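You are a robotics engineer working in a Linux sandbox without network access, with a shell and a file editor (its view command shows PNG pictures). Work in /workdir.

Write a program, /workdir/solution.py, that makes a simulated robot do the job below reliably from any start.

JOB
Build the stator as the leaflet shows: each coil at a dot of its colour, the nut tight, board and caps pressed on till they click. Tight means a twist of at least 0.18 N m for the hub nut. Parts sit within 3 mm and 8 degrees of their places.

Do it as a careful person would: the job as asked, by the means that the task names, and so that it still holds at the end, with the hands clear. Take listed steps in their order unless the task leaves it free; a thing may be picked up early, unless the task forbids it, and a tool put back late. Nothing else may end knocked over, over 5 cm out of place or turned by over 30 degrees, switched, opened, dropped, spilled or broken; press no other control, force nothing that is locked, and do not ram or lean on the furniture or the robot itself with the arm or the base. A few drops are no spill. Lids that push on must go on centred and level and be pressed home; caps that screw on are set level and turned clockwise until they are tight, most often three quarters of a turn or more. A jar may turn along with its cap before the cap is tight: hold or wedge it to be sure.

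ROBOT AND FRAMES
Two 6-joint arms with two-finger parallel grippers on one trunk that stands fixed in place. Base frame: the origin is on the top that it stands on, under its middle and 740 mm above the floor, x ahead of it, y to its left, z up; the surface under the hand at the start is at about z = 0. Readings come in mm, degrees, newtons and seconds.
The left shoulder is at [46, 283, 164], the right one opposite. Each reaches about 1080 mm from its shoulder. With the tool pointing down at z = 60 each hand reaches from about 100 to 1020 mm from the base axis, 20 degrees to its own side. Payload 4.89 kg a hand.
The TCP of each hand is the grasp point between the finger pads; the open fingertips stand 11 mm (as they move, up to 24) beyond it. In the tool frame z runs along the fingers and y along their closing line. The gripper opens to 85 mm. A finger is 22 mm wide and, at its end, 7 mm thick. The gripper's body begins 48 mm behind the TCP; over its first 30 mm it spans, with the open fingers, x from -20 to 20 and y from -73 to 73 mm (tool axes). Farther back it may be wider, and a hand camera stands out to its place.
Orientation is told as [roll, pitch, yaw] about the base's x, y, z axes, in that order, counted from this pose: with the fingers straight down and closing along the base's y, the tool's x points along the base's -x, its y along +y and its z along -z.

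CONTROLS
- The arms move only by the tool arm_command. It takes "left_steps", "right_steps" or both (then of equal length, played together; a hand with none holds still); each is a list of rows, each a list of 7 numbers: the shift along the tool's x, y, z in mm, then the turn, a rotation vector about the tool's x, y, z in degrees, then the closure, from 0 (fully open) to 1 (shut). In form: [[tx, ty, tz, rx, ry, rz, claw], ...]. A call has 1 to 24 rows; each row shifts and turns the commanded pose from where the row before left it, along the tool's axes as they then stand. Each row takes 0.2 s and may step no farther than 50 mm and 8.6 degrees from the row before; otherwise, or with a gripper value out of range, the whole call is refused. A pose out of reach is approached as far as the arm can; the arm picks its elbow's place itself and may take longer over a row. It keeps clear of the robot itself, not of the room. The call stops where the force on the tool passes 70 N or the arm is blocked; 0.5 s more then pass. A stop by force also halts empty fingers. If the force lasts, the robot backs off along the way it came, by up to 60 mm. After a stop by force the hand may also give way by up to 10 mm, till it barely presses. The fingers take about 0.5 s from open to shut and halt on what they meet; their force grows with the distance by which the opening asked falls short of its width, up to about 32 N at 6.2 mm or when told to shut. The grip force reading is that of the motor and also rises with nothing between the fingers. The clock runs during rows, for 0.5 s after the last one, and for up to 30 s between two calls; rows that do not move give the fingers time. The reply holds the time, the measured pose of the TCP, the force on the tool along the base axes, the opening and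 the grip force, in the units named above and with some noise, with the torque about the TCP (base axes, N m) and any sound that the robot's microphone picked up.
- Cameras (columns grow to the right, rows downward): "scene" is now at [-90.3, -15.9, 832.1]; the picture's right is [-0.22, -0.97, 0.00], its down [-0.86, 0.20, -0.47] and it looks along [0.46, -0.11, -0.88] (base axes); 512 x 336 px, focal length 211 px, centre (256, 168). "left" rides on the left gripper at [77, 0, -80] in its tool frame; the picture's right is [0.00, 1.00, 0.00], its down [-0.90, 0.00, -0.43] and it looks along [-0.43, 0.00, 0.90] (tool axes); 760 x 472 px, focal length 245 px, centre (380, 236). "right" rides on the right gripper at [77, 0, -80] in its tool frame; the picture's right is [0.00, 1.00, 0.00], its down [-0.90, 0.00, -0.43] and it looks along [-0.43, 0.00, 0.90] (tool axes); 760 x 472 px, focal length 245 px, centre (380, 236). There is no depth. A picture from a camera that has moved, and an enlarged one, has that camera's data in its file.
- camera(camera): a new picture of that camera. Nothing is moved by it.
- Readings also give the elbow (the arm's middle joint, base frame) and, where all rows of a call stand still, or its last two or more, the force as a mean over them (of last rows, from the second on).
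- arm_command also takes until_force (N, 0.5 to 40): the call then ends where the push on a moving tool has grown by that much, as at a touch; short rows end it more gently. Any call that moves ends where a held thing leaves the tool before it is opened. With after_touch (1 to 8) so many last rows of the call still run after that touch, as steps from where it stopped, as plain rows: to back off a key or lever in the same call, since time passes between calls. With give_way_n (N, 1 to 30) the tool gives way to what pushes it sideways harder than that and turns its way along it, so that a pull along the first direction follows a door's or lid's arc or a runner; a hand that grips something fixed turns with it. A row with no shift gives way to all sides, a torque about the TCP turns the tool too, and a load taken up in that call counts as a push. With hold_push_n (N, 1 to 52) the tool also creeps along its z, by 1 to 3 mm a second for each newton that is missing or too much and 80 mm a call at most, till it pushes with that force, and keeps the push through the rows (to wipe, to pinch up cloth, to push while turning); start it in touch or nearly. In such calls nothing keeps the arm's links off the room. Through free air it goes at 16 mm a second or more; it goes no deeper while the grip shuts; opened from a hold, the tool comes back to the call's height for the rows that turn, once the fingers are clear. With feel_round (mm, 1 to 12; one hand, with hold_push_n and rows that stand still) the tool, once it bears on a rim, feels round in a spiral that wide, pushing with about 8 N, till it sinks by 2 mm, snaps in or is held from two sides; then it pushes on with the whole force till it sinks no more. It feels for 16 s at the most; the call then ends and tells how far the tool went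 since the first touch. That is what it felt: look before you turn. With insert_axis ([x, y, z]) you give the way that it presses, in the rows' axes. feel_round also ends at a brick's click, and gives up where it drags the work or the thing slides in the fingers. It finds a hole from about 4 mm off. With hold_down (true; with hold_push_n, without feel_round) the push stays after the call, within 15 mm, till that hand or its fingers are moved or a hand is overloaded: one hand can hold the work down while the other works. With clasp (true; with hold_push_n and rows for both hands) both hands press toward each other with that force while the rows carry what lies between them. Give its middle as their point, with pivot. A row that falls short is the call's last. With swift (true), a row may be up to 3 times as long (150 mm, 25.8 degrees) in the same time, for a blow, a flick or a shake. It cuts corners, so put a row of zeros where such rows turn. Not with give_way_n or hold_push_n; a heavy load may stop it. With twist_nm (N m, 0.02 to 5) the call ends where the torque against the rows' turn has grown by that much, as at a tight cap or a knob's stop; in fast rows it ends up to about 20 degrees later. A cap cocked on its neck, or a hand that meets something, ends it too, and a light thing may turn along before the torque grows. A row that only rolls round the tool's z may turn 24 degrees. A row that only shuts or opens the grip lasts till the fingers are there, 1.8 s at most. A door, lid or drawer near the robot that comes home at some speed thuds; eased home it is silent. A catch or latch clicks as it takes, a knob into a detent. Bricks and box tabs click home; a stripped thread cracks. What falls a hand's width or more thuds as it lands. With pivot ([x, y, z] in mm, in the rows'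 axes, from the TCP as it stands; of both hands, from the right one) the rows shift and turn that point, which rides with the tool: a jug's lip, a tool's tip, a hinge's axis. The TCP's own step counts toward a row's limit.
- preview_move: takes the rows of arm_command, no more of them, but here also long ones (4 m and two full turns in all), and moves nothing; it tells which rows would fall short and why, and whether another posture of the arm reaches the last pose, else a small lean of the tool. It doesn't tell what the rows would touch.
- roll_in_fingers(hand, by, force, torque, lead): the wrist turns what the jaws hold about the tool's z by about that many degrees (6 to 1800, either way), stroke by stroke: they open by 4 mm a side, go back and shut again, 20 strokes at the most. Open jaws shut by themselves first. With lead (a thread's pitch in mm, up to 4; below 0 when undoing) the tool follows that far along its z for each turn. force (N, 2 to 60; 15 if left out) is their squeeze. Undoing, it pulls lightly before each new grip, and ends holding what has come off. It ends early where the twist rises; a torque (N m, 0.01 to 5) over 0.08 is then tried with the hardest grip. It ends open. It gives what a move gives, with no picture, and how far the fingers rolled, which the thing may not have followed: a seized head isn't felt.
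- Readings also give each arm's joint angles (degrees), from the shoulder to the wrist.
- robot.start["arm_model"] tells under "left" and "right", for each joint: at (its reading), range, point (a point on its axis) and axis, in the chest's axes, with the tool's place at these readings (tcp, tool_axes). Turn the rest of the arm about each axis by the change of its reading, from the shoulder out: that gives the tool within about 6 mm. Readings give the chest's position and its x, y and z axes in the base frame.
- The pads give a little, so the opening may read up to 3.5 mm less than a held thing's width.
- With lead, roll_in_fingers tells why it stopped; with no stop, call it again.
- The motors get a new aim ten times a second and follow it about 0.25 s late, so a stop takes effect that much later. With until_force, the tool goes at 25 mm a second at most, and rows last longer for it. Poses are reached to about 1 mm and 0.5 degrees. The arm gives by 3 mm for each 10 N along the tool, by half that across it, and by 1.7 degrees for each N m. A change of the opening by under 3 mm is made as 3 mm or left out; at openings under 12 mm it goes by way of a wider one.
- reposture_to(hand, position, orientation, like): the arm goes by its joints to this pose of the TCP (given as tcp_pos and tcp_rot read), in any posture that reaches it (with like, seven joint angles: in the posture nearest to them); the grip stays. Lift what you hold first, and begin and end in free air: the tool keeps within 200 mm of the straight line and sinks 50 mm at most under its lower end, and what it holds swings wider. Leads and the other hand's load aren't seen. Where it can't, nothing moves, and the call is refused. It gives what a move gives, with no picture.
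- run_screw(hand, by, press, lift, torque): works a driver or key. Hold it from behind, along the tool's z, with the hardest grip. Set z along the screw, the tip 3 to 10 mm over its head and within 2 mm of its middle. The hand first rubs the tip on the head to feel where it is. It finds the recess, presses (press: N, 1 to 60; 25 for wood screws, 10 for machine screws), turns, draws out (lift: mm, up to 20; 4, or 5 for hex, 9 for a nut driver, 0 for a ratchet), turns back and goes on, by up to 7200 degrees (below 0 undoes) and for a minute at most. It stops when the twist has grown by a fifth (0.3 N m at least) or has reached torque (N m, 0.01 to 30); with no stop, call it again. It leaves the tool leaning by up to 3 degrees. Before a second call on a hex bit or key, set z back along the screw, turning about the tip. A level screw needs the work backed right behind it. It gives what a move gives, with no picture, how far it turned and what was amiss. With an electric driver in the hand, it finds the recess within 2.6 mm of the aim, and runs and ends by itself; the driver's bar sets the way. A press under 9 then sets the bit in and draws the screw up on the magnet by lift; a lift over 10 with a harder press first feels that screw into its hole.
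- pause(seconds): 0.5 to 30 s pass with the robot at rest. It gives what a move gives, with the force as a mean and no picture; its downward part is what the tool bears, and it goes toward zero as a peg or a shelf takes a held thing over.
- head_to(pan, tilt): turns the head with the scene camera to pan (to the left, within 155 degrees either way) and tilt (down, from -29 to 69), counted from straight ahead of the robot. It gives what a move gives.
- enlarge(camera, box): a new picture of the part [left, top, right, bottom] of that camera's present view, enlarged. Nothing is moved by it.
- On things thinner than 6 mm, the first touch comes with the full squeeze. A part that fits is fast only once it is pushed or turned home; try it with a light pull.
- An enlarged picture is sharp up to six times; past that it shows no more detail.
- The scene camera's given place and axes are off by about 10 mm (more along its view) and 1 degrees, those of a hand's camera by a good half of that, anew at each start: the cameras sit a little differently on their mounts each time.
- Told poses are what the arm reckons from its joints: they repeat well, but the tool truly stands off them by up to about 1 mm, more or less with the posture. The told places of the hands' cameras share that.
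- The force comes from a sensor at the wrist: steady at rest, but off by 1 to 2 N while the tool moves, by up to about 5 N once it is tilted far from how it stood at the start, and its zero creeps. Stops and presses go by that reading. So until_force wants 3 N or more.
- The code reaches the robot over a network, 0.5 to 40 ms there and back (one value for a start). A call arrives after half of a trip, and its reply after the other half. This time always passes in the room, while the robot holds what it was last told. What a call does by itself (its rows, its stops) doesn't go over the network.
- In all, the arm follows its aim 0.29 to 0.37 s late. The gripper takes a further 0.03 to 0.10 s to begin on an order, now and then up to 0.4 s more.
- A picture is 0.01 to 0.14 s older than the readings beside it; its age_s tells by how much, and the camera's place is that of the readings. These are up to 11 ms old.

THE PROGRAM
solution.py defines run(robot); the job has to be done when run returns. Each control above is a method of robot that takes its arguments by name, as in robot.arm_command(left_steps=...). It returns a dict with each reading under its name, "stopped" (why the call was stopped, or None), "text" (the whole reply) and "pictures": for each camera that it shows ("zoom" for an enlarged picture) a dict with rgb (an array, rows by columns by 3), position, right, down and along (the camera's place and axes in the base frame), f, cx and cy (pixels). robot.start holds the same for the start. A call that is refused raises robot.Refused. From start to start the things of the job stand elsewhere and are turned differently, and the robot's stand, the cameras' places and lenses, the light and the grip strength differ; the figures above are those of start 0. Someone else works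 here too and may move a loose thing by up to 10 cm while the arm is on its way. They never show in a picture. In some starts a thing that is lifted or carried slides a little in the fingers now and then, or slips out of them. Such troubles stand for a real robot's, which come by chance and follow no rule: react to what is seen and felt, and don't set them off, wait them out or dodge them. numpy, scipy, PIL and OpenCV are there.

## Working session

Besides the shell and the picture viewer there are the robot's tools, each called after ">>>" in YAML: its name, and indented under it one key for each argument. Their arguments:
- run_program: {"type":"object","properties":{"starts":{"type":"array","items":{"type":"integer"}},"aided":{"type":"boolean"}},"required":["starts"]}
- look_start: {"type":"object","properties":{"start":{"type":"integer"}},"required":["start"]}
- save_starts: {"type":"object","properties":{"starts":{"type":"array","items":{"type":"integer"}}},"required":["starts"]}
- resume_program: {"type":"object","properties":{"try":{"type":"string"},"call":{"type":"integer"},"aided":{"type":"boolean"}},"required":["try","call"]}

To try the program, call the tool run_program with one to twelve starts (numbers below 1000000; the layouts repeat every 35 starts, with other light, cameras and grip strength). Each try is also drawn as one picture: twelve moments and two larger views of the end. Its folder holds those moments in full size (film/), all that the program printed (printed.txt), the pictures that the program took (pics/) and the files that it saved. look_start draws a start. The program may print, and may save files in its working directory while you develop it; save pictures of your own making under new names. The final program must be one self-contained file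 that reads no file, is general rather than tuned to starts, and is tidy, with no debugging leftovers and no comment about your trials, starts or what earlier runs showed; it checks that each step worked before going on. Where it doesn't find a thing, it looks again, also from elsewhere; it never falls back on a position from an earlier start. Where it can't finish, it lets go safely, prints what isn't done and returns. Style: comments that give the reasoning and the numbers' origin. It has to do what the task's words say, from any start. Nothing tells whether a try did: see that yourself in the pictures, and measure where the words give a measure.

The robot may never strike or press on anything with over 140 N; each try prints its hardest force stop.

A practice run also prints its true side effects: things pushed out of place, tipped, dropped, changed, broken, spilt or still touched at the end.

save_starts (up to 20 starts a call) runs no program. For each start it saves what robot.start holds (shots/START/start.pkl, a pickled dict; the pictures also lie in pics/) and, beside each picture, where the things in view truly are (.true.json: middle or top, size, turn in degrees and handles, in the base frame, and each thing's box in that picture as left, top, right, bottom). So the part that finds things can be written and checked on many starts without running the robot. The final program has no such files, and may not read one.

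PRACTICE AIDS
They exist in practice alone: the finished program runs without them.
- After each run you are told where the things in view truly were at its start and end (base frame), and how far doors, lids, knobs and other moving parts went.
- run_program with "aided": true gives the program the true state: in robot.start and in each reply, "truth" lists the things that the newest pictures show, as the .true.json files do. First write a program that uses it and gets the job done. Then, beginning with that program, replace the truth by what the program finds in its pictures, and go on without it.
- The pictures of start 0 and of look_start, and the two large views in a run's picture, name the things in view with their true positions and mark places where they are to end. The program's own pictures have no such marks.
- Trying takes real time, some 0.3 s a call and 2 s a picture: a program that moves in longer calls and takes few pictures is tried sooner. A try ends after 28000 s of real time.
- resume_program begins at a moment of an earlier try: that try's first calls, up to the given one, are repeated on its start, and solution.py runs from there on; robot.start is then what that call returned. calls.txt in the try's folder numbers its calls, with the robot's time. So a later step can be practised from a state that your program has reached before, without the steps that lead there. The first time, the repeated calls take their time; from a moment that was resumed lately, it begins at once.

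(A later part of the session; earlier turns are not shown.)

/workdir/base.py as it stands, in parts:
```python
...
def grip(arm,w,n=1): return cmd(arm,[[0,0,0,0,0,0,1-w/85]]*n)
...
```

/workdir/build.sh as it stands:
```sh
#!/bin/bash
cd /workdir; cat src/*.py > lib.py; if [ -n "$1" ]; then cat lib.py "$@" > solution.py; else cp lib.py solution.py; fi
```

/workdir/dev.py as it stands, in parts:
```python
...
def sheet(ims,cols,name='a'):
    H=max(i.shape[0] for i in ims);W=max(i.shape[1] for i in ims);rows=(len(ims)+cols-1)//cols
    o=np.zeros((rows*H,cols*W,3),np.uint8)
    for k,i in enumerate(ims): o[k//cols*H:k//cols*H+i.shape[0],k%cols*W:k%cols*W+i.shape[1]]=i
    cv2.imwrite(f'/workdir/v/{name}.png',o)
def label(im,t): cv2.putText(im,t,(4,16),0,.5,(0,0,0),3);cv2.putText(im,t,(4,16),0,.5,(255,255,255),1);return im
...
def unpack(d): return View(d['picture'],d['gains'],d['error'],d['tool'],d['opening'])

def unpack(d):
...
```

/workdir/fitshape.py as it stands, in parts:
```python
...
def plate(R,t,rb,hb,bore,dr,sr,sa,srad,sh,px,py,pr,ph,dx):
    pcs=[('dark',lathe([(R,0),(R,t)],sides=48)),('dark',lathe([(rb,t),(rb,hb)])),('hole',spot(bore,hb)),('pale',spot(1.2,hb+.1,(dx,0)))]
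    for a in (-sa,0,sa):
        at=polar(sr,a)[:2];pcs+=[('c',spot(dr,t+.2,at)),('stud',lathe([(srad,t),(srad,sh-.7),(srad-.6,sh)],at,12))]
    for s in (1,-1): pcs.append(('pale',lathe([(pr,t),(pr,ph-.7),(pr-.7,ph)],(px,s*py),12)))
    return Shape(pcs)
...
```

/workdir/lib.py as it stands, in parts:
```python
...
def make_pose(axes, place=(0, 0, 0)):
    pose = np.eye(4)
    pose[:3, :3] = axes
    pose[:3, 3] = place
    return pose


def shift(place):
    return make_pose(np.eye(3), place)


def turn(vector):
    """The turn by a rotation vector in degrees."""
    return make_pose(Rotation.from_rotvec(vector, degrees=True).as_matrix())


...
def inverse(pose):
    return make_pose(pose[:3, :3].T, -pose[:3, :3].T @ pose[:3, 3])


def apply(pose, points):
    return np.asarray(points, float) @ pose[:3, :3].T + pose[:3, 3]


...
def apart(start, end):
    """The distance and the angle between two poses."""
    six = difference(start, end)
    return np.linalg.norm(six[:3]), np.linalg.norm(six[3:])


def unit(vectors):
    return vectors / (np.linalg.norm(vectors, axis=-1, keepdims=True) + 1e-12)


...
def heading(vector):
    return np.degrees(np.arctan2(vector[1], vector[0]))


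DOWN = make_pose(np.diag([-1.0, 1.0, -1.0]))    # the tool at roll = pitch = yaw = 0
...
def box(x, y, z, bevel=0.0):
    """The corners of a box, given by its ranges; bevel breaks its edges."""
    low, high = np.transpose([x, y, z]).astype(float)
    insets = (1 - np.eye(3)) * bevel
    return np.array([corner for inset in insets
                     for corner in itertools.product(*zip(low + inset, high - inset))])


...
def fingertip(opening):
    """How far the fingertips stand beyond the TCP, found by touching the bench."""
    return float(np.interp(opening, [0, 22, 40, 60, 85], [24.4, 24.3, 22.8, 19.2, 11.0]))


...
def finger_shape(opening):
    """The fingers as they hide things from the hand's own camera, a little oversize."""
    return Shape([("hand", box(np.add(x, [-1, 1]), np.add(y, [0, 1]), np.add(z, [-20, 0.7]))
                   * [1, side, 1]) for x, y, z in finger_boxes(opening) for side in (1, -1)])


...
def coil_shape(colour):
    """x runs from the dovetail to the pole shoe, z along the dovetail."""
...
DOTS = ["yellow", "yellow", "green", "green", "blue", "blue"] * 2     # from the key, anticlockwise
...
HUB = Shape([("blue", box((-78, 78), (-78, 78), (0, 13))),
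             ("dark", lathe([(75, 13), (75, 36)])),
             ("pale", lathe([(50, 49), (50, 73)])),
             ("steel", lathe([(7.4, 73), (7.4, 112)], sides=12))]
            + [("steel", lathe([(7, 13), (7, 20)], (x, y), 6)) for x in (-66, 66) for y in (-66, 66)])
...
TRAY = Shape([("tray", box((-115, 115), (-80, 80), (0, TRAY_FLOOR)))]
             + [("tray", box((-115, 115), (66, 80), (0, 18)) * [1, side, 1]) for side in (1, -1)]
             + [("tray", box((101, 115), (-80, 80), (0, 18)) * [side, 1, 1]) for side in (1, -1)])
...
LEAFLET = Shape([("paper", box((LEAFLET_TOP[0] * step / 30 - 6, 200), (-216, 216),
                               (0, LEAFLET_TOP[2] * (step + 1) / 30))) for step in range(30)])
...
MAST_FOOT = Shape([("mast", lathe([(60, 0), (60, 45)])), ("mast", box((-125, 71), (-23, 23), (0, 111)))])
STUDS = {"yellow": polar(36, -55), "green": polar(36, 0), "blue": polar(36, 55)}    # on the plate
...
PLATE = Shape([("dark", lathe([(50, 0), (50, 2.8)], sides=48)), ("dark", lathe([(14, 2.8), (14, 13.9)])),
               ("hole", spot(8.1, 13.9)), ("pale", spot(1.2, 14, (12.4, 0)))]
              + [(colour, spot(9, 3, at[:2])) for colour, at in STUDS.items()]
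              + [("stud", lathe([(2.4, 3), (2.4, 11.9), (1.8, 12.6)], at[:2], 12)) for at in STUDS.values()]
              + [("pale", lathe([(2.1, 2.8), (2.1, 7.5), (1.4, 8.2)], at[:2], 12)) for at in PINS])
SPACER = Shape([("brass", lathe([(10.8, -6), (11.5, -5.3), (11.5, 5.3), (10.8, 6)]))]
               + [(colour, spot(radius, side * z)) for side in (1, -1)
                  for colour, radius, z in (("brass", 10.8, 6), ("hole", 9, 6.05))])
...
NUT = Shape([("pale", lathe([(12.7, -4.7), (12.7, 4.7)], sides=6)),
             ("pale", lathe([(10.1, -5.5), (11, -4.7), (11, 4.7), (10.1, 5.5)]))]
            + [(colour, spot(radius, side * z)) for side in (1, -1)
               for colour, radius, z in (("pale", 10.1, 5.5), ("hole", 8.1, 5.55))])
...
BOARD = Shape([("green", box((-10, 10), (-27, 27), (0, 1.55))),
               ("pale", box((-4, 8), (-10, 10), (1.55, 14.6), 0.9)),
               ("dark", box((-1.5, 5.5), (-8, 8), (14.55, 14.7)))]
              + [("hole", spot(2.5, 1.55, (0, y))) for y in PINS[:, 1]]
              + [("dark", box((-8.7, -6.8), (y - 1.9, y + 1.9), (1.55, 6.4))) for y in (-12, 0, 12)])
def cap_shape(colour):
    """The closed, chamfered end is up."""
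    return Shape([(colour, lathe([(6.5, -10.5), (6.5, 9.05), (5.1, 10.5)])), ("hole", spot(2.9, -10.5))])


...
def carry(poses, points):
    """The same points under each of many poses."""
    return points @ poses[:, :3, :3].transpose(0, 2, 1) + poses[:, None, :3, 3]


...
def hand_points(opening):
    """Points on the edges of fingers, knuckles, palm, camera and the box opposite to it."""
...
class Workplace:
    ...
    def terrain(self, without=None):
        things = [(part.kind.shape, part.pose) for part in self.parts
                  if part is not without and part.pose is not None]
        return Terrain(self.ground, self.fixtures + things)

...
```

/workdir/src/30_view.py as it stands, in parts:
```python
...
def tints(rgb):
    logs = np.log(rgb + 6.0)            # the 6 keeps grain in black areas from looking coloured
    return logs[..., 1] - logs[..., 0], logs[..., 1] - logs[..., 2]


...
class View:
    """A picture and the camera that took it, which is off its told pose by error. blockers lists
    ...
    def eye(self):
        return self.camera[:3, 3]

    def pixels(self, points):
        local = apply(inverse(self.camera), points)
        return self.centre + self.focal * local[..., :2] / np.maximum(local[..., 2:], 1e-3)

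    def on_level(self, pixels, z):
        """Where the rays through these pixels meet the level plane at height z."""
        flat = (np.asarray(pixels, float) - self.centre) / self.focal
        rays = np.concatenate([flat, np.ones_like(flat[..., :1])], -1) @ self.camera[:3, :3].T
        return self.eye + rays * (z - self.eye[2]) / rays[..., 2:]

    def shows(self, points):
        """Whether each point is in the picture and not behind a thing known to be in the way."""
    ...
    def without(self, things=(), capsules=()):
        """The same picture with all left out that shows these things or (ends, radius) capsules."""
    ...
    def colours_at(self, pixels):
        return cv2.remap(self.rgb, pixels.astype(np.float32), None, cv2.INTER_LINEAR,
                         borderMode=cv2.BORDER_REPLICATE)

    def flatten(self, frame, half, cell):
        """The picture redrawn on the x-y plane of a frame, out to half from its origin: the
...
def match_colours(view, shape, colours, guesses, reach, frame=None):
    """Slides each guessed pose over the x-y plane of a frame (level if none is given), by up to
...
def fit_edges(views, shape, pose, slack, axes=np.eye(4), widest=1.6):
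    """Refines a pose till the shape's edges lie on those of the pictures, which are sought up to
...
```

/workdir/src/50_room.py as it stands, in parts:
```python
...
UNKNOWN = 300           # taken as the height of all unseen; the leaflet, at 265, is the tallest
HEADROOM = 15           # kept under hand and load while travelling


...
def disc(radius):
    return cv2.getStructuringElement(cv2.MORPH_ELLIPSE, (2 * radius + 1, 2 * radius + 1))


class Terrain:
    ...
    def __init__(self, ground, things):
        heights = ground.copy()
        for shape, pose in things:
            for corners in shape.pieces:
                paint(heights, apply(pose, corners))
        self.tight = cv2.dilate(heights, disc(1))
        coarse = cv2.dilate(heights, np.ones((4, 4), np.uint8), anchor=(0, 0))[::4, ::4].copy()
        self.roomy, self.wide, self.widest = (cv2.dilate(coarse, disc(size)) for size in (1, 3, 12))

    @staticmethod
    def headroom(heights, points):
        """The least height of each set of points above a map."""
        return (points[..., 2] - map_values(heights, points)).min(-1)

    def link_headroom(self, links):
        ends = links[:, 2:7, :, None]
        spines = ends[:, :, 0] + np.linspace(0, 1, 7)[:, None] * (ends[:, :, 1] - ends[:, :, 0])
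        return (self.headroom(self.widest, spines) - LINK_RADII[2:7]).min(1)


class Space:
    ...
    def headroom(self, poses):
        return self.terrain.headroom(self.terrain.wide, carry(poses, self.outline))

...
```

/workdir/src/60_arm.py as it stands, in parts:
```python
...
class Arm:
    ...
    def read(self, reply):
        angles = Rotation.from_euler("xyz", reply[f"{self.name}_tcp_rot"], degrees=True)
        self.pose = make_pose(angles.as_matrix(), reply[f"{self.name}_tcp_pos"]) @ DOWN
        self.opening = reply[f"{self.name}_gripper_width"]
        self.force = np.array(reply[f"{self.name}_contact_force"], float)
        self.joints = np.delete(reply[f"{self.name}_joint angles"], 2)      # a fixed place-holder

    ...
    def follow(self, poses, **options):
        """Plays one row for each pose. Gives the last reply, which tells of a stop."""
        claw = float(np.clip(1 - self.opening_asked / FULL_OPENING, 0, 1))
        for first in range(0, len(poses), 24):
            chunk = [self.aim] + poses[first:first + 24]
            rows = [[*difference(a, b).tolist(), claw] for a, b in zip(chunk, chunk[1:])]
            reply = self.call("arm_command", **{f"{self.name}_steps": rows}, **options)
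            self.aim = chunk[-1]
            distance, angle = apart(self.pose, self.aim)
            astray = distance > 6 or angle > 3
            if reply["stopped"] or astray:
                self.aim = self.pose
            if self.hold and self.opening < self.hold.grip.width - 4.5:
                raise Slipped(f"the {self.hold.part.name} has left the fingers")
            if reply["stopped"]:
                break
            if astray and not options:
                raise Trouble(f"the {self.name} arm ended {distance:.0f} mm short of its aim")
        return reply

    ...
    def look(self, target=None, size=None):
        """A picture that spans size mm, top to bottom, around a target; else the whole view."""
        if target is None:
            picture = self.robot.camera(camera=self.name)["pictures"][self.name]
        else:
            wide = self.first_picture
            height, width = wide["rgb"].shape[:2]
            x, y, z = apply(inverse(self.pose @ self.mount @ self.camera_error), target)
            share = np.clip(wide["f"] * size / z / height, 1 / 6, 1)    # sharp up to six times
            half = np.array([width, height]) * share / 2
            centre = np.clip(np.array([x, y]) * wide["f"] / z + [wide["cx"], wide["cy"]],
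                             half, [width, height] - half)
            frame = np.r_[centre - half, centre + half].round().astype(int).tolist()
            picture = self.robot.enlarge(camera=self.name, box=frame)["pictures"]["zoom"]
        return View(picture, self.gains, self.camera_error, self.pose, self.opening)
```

```bash
cd /workdir && cat > src/25_kinds.py <<'EOF'
# ---------------------------------------------------------------------------------------------
# The kinds of parts: how they look, lie, are gripped and go in
# ---------------------------------------------------------------------------------------------

def spins(step, extent=360):
    return [turn(Z * angle) for angle in range(0, extent, step)]


@dataclass(eq=False)
class Grip:
    """A way to pinch a part. The frame's origin lies between the two faces, its y runs across
    them, and its z is up when the part is put down again."""
    frame: np.ndarray
    width: float
    face: tuple                         # half the size of a face, along the frame's x and z
    bite: float                         # how far below the origin the fingertips may go
    assembles: bool = True              # whether the part can be put in its seat with this grip

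    @property
    def gape(self):
        return self.width + 13          # wide enough to go round a part that is 6 mm off

    @property
    def release(self):
        return self.width + 8           # the gripper ignores much smaller changes

    def tool(self, lean, up, floor):
        """The tool's pose in the part's frame when it leans so far about the closing line, and
        the share of the faces that the pads then cover. The fingertips keep above a floor that
        is given by its upward direction and its level in the part's frame."""
        axes = self.frame @ turn(Y * lean) @ DOWN
        limits = [(up, floor), (self.frame[:3, 2], self.frame[:3, 2] @ self.frame[:3, 3] - self.bite)]
        x, z = np.meshgrid(*(np.linspace(-half, half, 9) for half in self.face))
        face = apply(inverse(axes) @ self.frame, np.column_stack([x.ravel(), 0 * x.ravel(), z.ravel()]))
        options = []
        # A leaning finger reaches down with one corner, so it may pay to hold the part off centre.
        for aside in (0, -3, 3, -6, 6, -9, 9):
            tips = apply(axes, box((aside - 11, aside + 11), (-self.gape / 2 - 7, self.gape / 2 + 7), (0, 0)))
            depth = min(((tips @ way).min() - level) / -(axes[:3, 2] @ way) for way, level in limits)
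            cover = np.mean((np.abs(face[:, 0] - aside) < 11) & (face[:, 2] < depth)) - abs(aside) / 200
            options.append((axes @ shift([aside, 0, depth - fingertip(self.width)]), cover))
        return max(options, key=lambda option: option[1])


def grips(frames, middle, *sizes, **more):
    """The same grip under each of a part's symmetries."""
    return [Grip(frame @ shift(middle), *sizes, **more) for frame in frames]


@dataclass(eq=False)
class Kind:
    name: str
    shape: Shape
    marks: dict             # the colours that tell it, each with the least area (mm2) ever in sight
    downs: list             # the directions that may point down when it rests, the upright one first
    grips: list
    likenesses: list        # turns after which it looks and fits the same
    count: int = 1

    def gap(self, pose, other):
        """The distance and the angle between two poses of the part, its symmetries left aside."""
        return min((apart(pose @ likeness, other) for likeness in self.likenesses), key=lambda gap: gap[1])

    def standing(self, axes):
        """Its pose with these axes on a floor at the origin."""
        return make_pose(axes[:3, :3], -Z * (self.shape.corners @ axes[2, :3]).min())

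    @functools.cached_property
    def rests(self):
        """For each way to rest, its different poses on a floor at the origin, 10 degrees apart."""
        ways = []
        for down in unit(np.array(self.downs, float)):
            axis = np.cross(down, -Z)
            angle = np.degrees(np.arctan2(np.linalg.norm(axis), -down[2]))
            rest = self.standing(turn(unit(axis + 1e-9 * Y) * angle))
            poses = [rest]
            for spin in spins(10)[1:]:
                if self.gap(spin @ rest, rest)[1] < 8:
                    break
                poses.append(spin @ rest)
            ways.append(poses)
        return ways


AS_IS = [np.eye(4)]
ENDS = [np.eye(4), turn(X * 180)]       # either end up
ROUND = [spin @ end for spin in spins(15) for end in ENDS]
HEXAGONAL = [spin @ end for spin in spins(60) for end in ENDS]
COLOURS = ["yellow", "green", "blue"]

# A coil is taken by the end of its two flanges. The fingertips stay 2.5 mm above the dovetail,
# whose end is level with the top of the hub once the coil is home. One that has fallen on its
# shoe or dovetail is taken by the edges of the shoe.
COIL_GRIPS = (grips([end @ spin for end in ENDS for spin in (turn(Z * 90), turn(Z * -90) @ shift(Y * 4.1))],
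                    [0, -2.05, 19], 22.1, (11, 4.5), 4.5)
              + grips([end @ spin @ shift(X * 12 * spin[0, 0]) for end in ENDS for spin in spins(180)],
                      [0, 0, 0], 36.2, (1, 12), 12, assembles=False))
COILS = {colour: Kind(f"{colour} coil", coil_shape(colour), {colour: 60, "copper": 60},
                      [-Z, (-0.27, 0.96, 0), X, -X, (-0.8, 0, -0.6)], COIL_GRIPS, ENDS, count=4)
         for colour in COLOURS}
# On its stud a cap is held by its upper half, so that the fingers stay above the coils. One that
# stands on its head is first laid on its side.
CAP_GRIPS = (grips(spins(15), [0, 0, 5], 13, (0, 4), 4.5)
             + grips(spins(15), [0, 0, 0], 13, (0, 9), 9, assembles=False)
             + grips([spin @ turn(Y * 90) for spin in spins(30)], [0, 0, 0], 13, (9, 0), 5, assembles=False))
CAPS = {colour: Kind(f"{colour} cap", cap_shape(colour), {colour: 60}, [-Z, X, Z], CAP_GRIPS, spins(15))
        for colour in COLOURS}
TERMINAL_PLATE = Kind("terminal plate", PLATE, {"dark": 3000, "yellow": 60, "green": 40, "blue": 60}, [-Z],
                      grips(spins(15), [0, 0, 9.5], 28, (0, 4), 4.5), AS_IS)
BRASS_SPACER = Kind("spacer", SPACER, {"brass": 50}, [-Z, X], grips(ROUND, [0, 0, 0], 23, (0, 5), 4), ROUND)
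HUB_NUT = Kind("nut", NUT, {"pale": 70}, [-Z, Y], grips(HEXAGONAL, [0, 0, 0], 22, (6, 4.5), 3.5), HEXAGONAL)
# The board is taken by its connector, above the sensors; by its ends only to turn it over.
BOARD_GRIPS = (grips([shift([2, 0, 11]) @ spin for spin in spins(180)], [0, 0, 0], 20, (5, 3), 3.5)
               + grips([turn(Y * 90) @ spin for spin in spins(180)], [0, 0, 0], 54, (1, 10), 8, assembles=False))
HALL_BOARD = Kind("hall board", BOARD, {"pale": 50, "dark": 30}, [-Z, (0.99, 0, 0.16), (-0.92, 0, 0.39), Z],
                  BOARD_GRIPS, AS_IS)
BY_SIZE = [[TERMINAL_PLATE], list(COILS.values()), [HALL_BOARD, HUB_NUT, BRASS_SPACER, *CAPS.values()]]


@dataclass(eq=False)
class Part:
    kind: Kind
    pose: np.ndarray

    @property
    def thing(self):
        return self.kind.shape, self.pose


@dataclass(eq=False)
class Hold:
    """A part in the fingers; pose is in the tool's frame."""
    kind: Kind
    grip: Grip
    pose: np.ndarray


@dataclass(eq=False)
class Seat:
    """Where a part is to end, on the hub or on the plate."""
    name: str
    kind: Kind
    place: np.ndarray
    on_plate: bool = False
    catch: float = 0.0                  # how far above its seat it is stopped by its snap or thread


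SEATS = [Seat(f"{colour} coil at dot {number + 1}", COILS[colour], turn(Z * 30 * number) @ shift([62, 0, 61]))
         for colour in COLOURS for number in range(12) if DOTS[number] == colour]
SEATS += [Seat("terminal plate", TERMINAL_PLATE, shift(Z * 73)),
          Seat("spacer", BRASS_SPACER, shift(Z * 20), on_plate=True),
          Seat("nut", HUB_NUT, shift(Z * 31.5), on_plate=True, catch=12),
          Seat("hall board", HALL_BOARD, shift([-31, 0, 3]), on_plate=True, catch=2)]
SEATS += [Seat(f"{colour} cap", CAPS[colour], shift(STUDS[colour] + Z * 13.5), on_plate=True, catch=4)
          for colour in reversed(COLOURS)]


EOF
cat > src/37_parts.py <<'EOF'
# ---------------------------------------------------------------------------------------------
# Finding loose parts
# ---------------------------------------------------------------------------------------------

def likely_places(places, maps, kind):
    """Where a flattened picture has a lone patch of the kind's colours and size."""
    cell = places[1, 0, 0] - places[0, 0, 0]
    size = kind.shape.radius / cell
    window = (2 * int(size) + 1,) * 2
    enough = np.all([cv2.boxFilter(maps[colour], -1, window, normalize=False) * cell ** 2 > least
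                     for colour, least in kind.marks.items()], axis=0)
    coloured = np.minimum(sum(maps[colour] for colour in kind.marks), 1)
    patch = (cv2.GaussianBlur(coloured, (0, 0), 0.5 * size)
             - 1.5 * cv2.GaussianBlur(coloured, (0, 0), 1.5 * size))
    return places[enough & (patch > 0.03) & (patch == cv2.dilate(patch, np.ones(window, np.uint8)))]


def recognise(view, kind, place, floor, ways, reach):
    """The best fit of a part that rests, in one of the given ways, on a floor of that height and
    is seen within reach of a place. Gives a score from 0 to 1 and the pose."""
    guesses = []
    for poses in ways:
        height = apply(poses[0], kind.shape.corners)[:, 2].max()
        under = view.on_level(view.pixels(place), floor + height / 2) * [1, 1, 0] + floor * Z
        guesses += [shift(under) @ pose for pose in poses]
    found = match_colours(view, kind.shape, list(kind.marks), guesses, reach)
    fits, tried = [(0.0, found[0][1])], []
    for overlap, pose in found:
        if overlap < max(0.7 * found[0][0], 0.2) or len(tried) == 4:
            break
        if all(kind.gap(pose, other)[1] > 40 for other in tried):
            tried.append(pose)
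            pose, share = fit_edges([view], kind.shape, pose, [2, 2, 0.3, 0.3, 0.3, 6])
            fits.append((overlap * share, pose))
    return max(fits, key=lambda fit: fit[0])


def spot_parts(view, kinds, floor_at, any_way):
    """(rank of size, score, part) for all in a picture that looks like one of the kinds. Larger
    kinds go first, as their details look like small parts. Unless any_way, only caps are
    expected to lie on their side."""
    sightings = []
    for rank, group in enumerate(BY_SIZE):
        places, maps, _ = view.flatten(shift(view.on_level(view.centre, 0)), 400, 2)
        for kind in (kind for kind in group if kind in kinds):
            ways = kind.rests if any_way or kind in CAPS.values() else kind.rests[:1]
            for place in likely_places(places, maps, kind):
                floor = floor_at(view.on_level(view.pixels(place), kind.shape.radius / 2))
                score, pose = recognise(view, kind, place, floor, ways, 0.35 * kind.shape.radius + 3)
                score *= view.shows(apply(pose, kind.shape.points)).mean()
                if score > 0.15:
                    sightings.append((rank, score, Part(kind, pose)))
        view = view.without([part.thing for _, score, part in sightings if score > 0.25])
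    return sightings


def best_sightings(sightings, wanted):
    """The likeliest parts, at most as many of each kind as wanted lists, no two in one place."""
    parts, wanted = [], list(wanted)
    for _, _, part in sorted(sightings, key=lambda sighting: (sighting[0], -sighting[1])):
        if part.kind in wanted and all(apart(part.pose, other.pose)[0]
                                       > 0.6 * (part.kind.shape.radius + other.kind.shape.radius)
                                       for other in parts):
            parts.append(part)
            wanted.remove(part.kind)
    return parts


def see_hold(view, hold, tool):
    """How a part now sits in the fingers, and the share of its edges that confirm this. The pads
    fix it sideways; but it may have slid toward the fingertips and swung about the closing line."""
    pivot = shift(apply(hold.pose, hold.grip.frame[:3, 3]))
    fits = []
    for slide, swing in itertools.product((0, -3, 3, 6, 9), (0, -8, 8, -16, 16, -26, 26)):
        guess = tool @ shift(Z * slide) @ pivot @ turn(Y * swing) @ inverse(pivot) @ hold.pose
        pose, share = fit_edges([view], hold.kind.shape, guess, [0.4, 0.3, 2, 0.4, 4, 1], axes=tool)
        fits.append((share - abs(slide) / 150 - abs(swing) / 400, share, inverse(tool) @ pose))
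    return max(fits, key=lambda fit: fit[0])[:0:-1]


EOF
cat >> src/35_fixtures.py <<'EOF'
def chart_bench(views, middle):
    """Places 4 mm apart, at half a tray's height, and for each 1 where the pictures show bench,
    -1 where they show something else and 0 where none shows it."""
    total = count = 0
    for view in views:
        places, maps, seen = view.flatten(shift([*middle[:2], 9]), 800, 4)
        total, count = total + 2 * maps["bench"] - seen, count + seen
    return places, (total / np.maximum(count, 1)).astype(np.float32)


def find_trays(places, chart):
    """The poses of all tray-sized rectangles that are not bench and have bench around them."""
    offsets = places[:81, :81] - places[40, 40]
    scores = []
    for spin in spins(2, 180):
        beyond = (np.abs(apply(inverse(spin), offsets)[..., :2]) - TRAY.corners.max(0)[:2]).max(-1)
        stencil = np.sign(beyond) * (np.abs(beyond) < 20)
        scores.append(cv2.filter2D(chart, -1, stencil / np.abs(stencil).sum(), borderType=cv2.BORDER_CONSTANT))
    best, angles = np.max(scores, axis=0), 2 * np.argmax(scores, axis=0)
    peaks = (best > 0.6) & (best == cv2.dilate(best, disc(35)))
    return [shift([*place[:2], 0]) @ turn(Z * angle) for place, angle in zip(places[peaks], angles[peaks])]


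EOF
python - <<'EOF'
p='src/50_room.py';s=open(p).read()
s=s.replace('''HEADROOM = 15           # kept under hand and load while travelling
''','''LOOSE = 55              # the top of a coil in its tray; loose things may turn up anywhere
HEADROOM = 15           # kept under hand and load while travelling
''')
s=s.replace('''        self.roomy, self.wide, self.widest = (cv2.dilate(coarse, disc(size)) for size in (1, 3, 12))
''','''        self.roomy, self.wide, self.widest = (cv2.dilate(coarse, disc(size)) for size in (1, 3, 12))
        self.travelled = np.maximum(self.wide, LOOSE)
''')
s=s.replace('''self.terrain.headroom(self.terrain.wide, carry(poses, self.outline))''','''self.terrain.headroom(self.terrain.travelled, carry(poses, self.outline))''')
s=s.replace('''    def link_headroom(self, links):''','''    def tightness(self, poses, opening):
        """A cost for the hand's nearness to things at each pose; infinite where it would touch."""
        points = carry(poses, hand_points(round(opening)))
        return sum(np.where(self.headroom(heights, points) < 1, cost, 0)
                   for heights, cost in ((self.tight, np.inf), (self.roomy, 3), (self.wide, 1)))

    def link_headroom(self, links):''')
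open(p,'w').write(s)
p='src/60_arm.py';s=open(p).read()
s=s.replace('the {self.hold.part.name} has','the {self.hold.kind.name} has')
s=s.replace('''        return View(picture, self.gains, self.camera_error, self.pose, self.opening)''','''        return View(picture, self.gains, self.camera_error, [(finger_shape(self.opening), self.pose)])''')
open(p,'w').write(s)
EOF
./build.sh; cat > t5.py <<'EOF'
from dev import *
ims=[]
for run in ['015_start0','016_start10','016_start18','016_start32']:
    S=pickle.load(open(f'runs/{run}/survey.pkl','rb'));vs=[unpack(d) for d in S['views']]
    fixed=[(HUB,S['hub']),(LEAFLET,S['leaflet']),(MAST_FOOT,np.eye(4))]
    t=time.time();pl,ch=chart_bench([v.without(fixed) for v in vs],S['hub'][:3,3]);tr=find_trays(pl,ch);print(time.time()-t,[(T[:2,3],heading(T[:3,0])) for T in tr])
    im=cv2.cvtColor((ch*127+128).astype(np.uint8),cv2.COLOR_GRAY2BGR)
    for T in tr:
        c=(apply(T,[(115,80,0),(115,-80,0),(-115,-80,0),(-115,80,0)])-pl[0,0])[:,[1,0]]/4
        cv2.polylines(im,[c.round().astype(np.int32)],True,(0,0,255))
    ims.append(im[::-1,::-1].copy())
sheet(ims,4)
for k in sum(BY_SIZE,[]):
    t=time.time();print(k.name,[len(r) for r in k.rests],len(k.grips),time.time()-t)
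for g in COIL_GRIPS: print(g.frame[:3,3],g.frame[:3,1],g.frame[:3,2])
EOF
python t5.py
```

```text
1.5835762023925781 [(array([201.73, 112.11]), np.float64(96.00000000000001)), (array([ 273.73, -399.89]), np.float64(92.0))]
1.504913568496704 [(array([ 234.22, -223.42]), np.float64(104.0)), (array([278.22, 272.58]), np.float64(122.0))]
1.5431537628173828 [(array([258.33, 224.17]), np.float64(59.99999999999999))]
1.5146067142486572 [(array([ 326.65, -203.11]), np.float64(72.0))]
terminal plate [36] 24 0.003205537796020508
yellow coil [36, 36, 18, 18, 36] 8 0.018056154251098633
green coil [36, 36, 18, 18, 36] 8 0.017253398895263672
blue coil [36, 36, 18, 18, 36] 8 0.01851201057434082
hall board [36, 36, 36, 36] 4 0.009368181228637695
nut [6, 18] 12 0.015157938003540039
spacer [1, 18] 48 0.047559499740600586
yellow cap [1, 36, 1] 60 0.0477750301361084
green cap [1, 36, 1] 60 0.04657864570617676
blue cap [1, 36, 1] 60 0.04560422897338867
[ 2.05 -0.   19.  ] [-1.  0.  0.] [0. 0. 1.]
[ 2.05  0.   19.  ] [1. 0. 0.] [0. 0. 1.]
[  2.05  -0.   -19.  ] [-1. -0.  0.] [ 0. -0. -1.]
[  2.05  -0.   -19.  ] [ 1. -0.  0.] [ 0. -0. -1.]
[12.  0.  0.] [0. 1. 0.] [0. 0. 1.]
[12. -0.  0.] [-0. -1.  0.] [0. 0. 1.]
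[12.  0.  0.] [ 0. -1.  0.] [ 0. -0. -1.]
[12.  0. -0.] [-0.  1. -0.] [ 0. -0. -1.]
```

View /workdir/v/a.png

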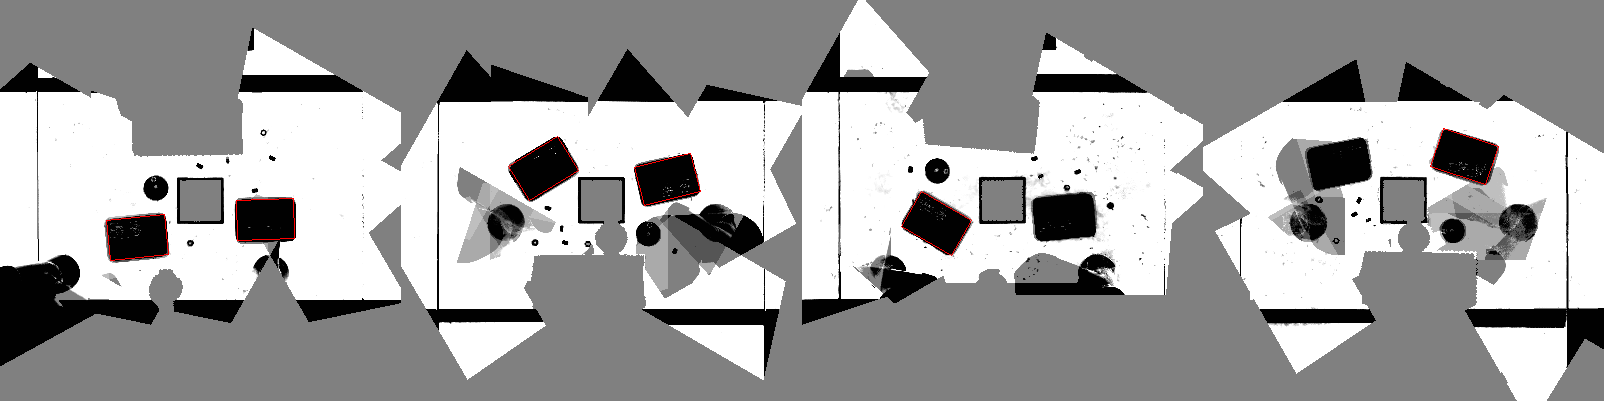

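```bash
cd /workdir && cat > t5.py <<'EOF'
from dev import *
ims=[]
S=pickle.load(open(f'runs/015_start0/survey.pkl','rb'));vs=[unpack(d) for d in S['views']+S['wide']]
for i,v in enumerate(vs):
    if v.shows(apply(S['hub'],[[80,80,0],[-80,-80,0],[80,-80,0]])).all():
        for z in (0,12):
            pl,mp,_=v.flatten(S['hub']@shift(Z*z),120,.5)
            im=v.colours_at(v.pixels(pl))[:,:,::-1].clip(0,255).astype(np.uint8).copy()
            for k in (80,90): cv2.rectangle(im,(240-2*k,240-2*k),(240+2*k,240+2*k),(0,255,255))
            ims.append(label(im,f'{i} z{z} eye {apply(inverse(S["hub"]),v.eye).round()}'))
sheet(ims[:8],4)
S=pickle.load(open(f'runs/016_start18/survey.pkl','rb'));vs=[unpack(d) for d in S['views']]
for v in vs:
    a,b=tints(v.rgb);m=(a>.12)&(a<.8)&(b>0)&(b<.5);print(np.percentile(a[m],[5,50,95]),np.percentile(b[m],[5,50,95]))
EOF
python t5.py
```

```text
[0.24 0.4  0.5 ] [0.16 0.23 0.27]
[0.31 0.41 0.5 ] [0.19 0.23 0.26]
[0.3  0.41 0.5 ] [0.19 0.24 0.27]
[0.29 0.41 0.52] [0.19 0.23 0.28]
[0.23 0.41 0.51] [0.16 0.23 0.27]
[0.31 0.39 0.49] [0.19 0.23 0.27]
[0.27 0.4  0.51] [0.18 0.24 0.27]
[0.3  0.37 0.47] [0.2  0.23 0.27]
[0.29 0.38 0.49] [0.19 0.23 0.27]
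[0.2  0.36 0.47] [0.16 0.22 0.25]
```

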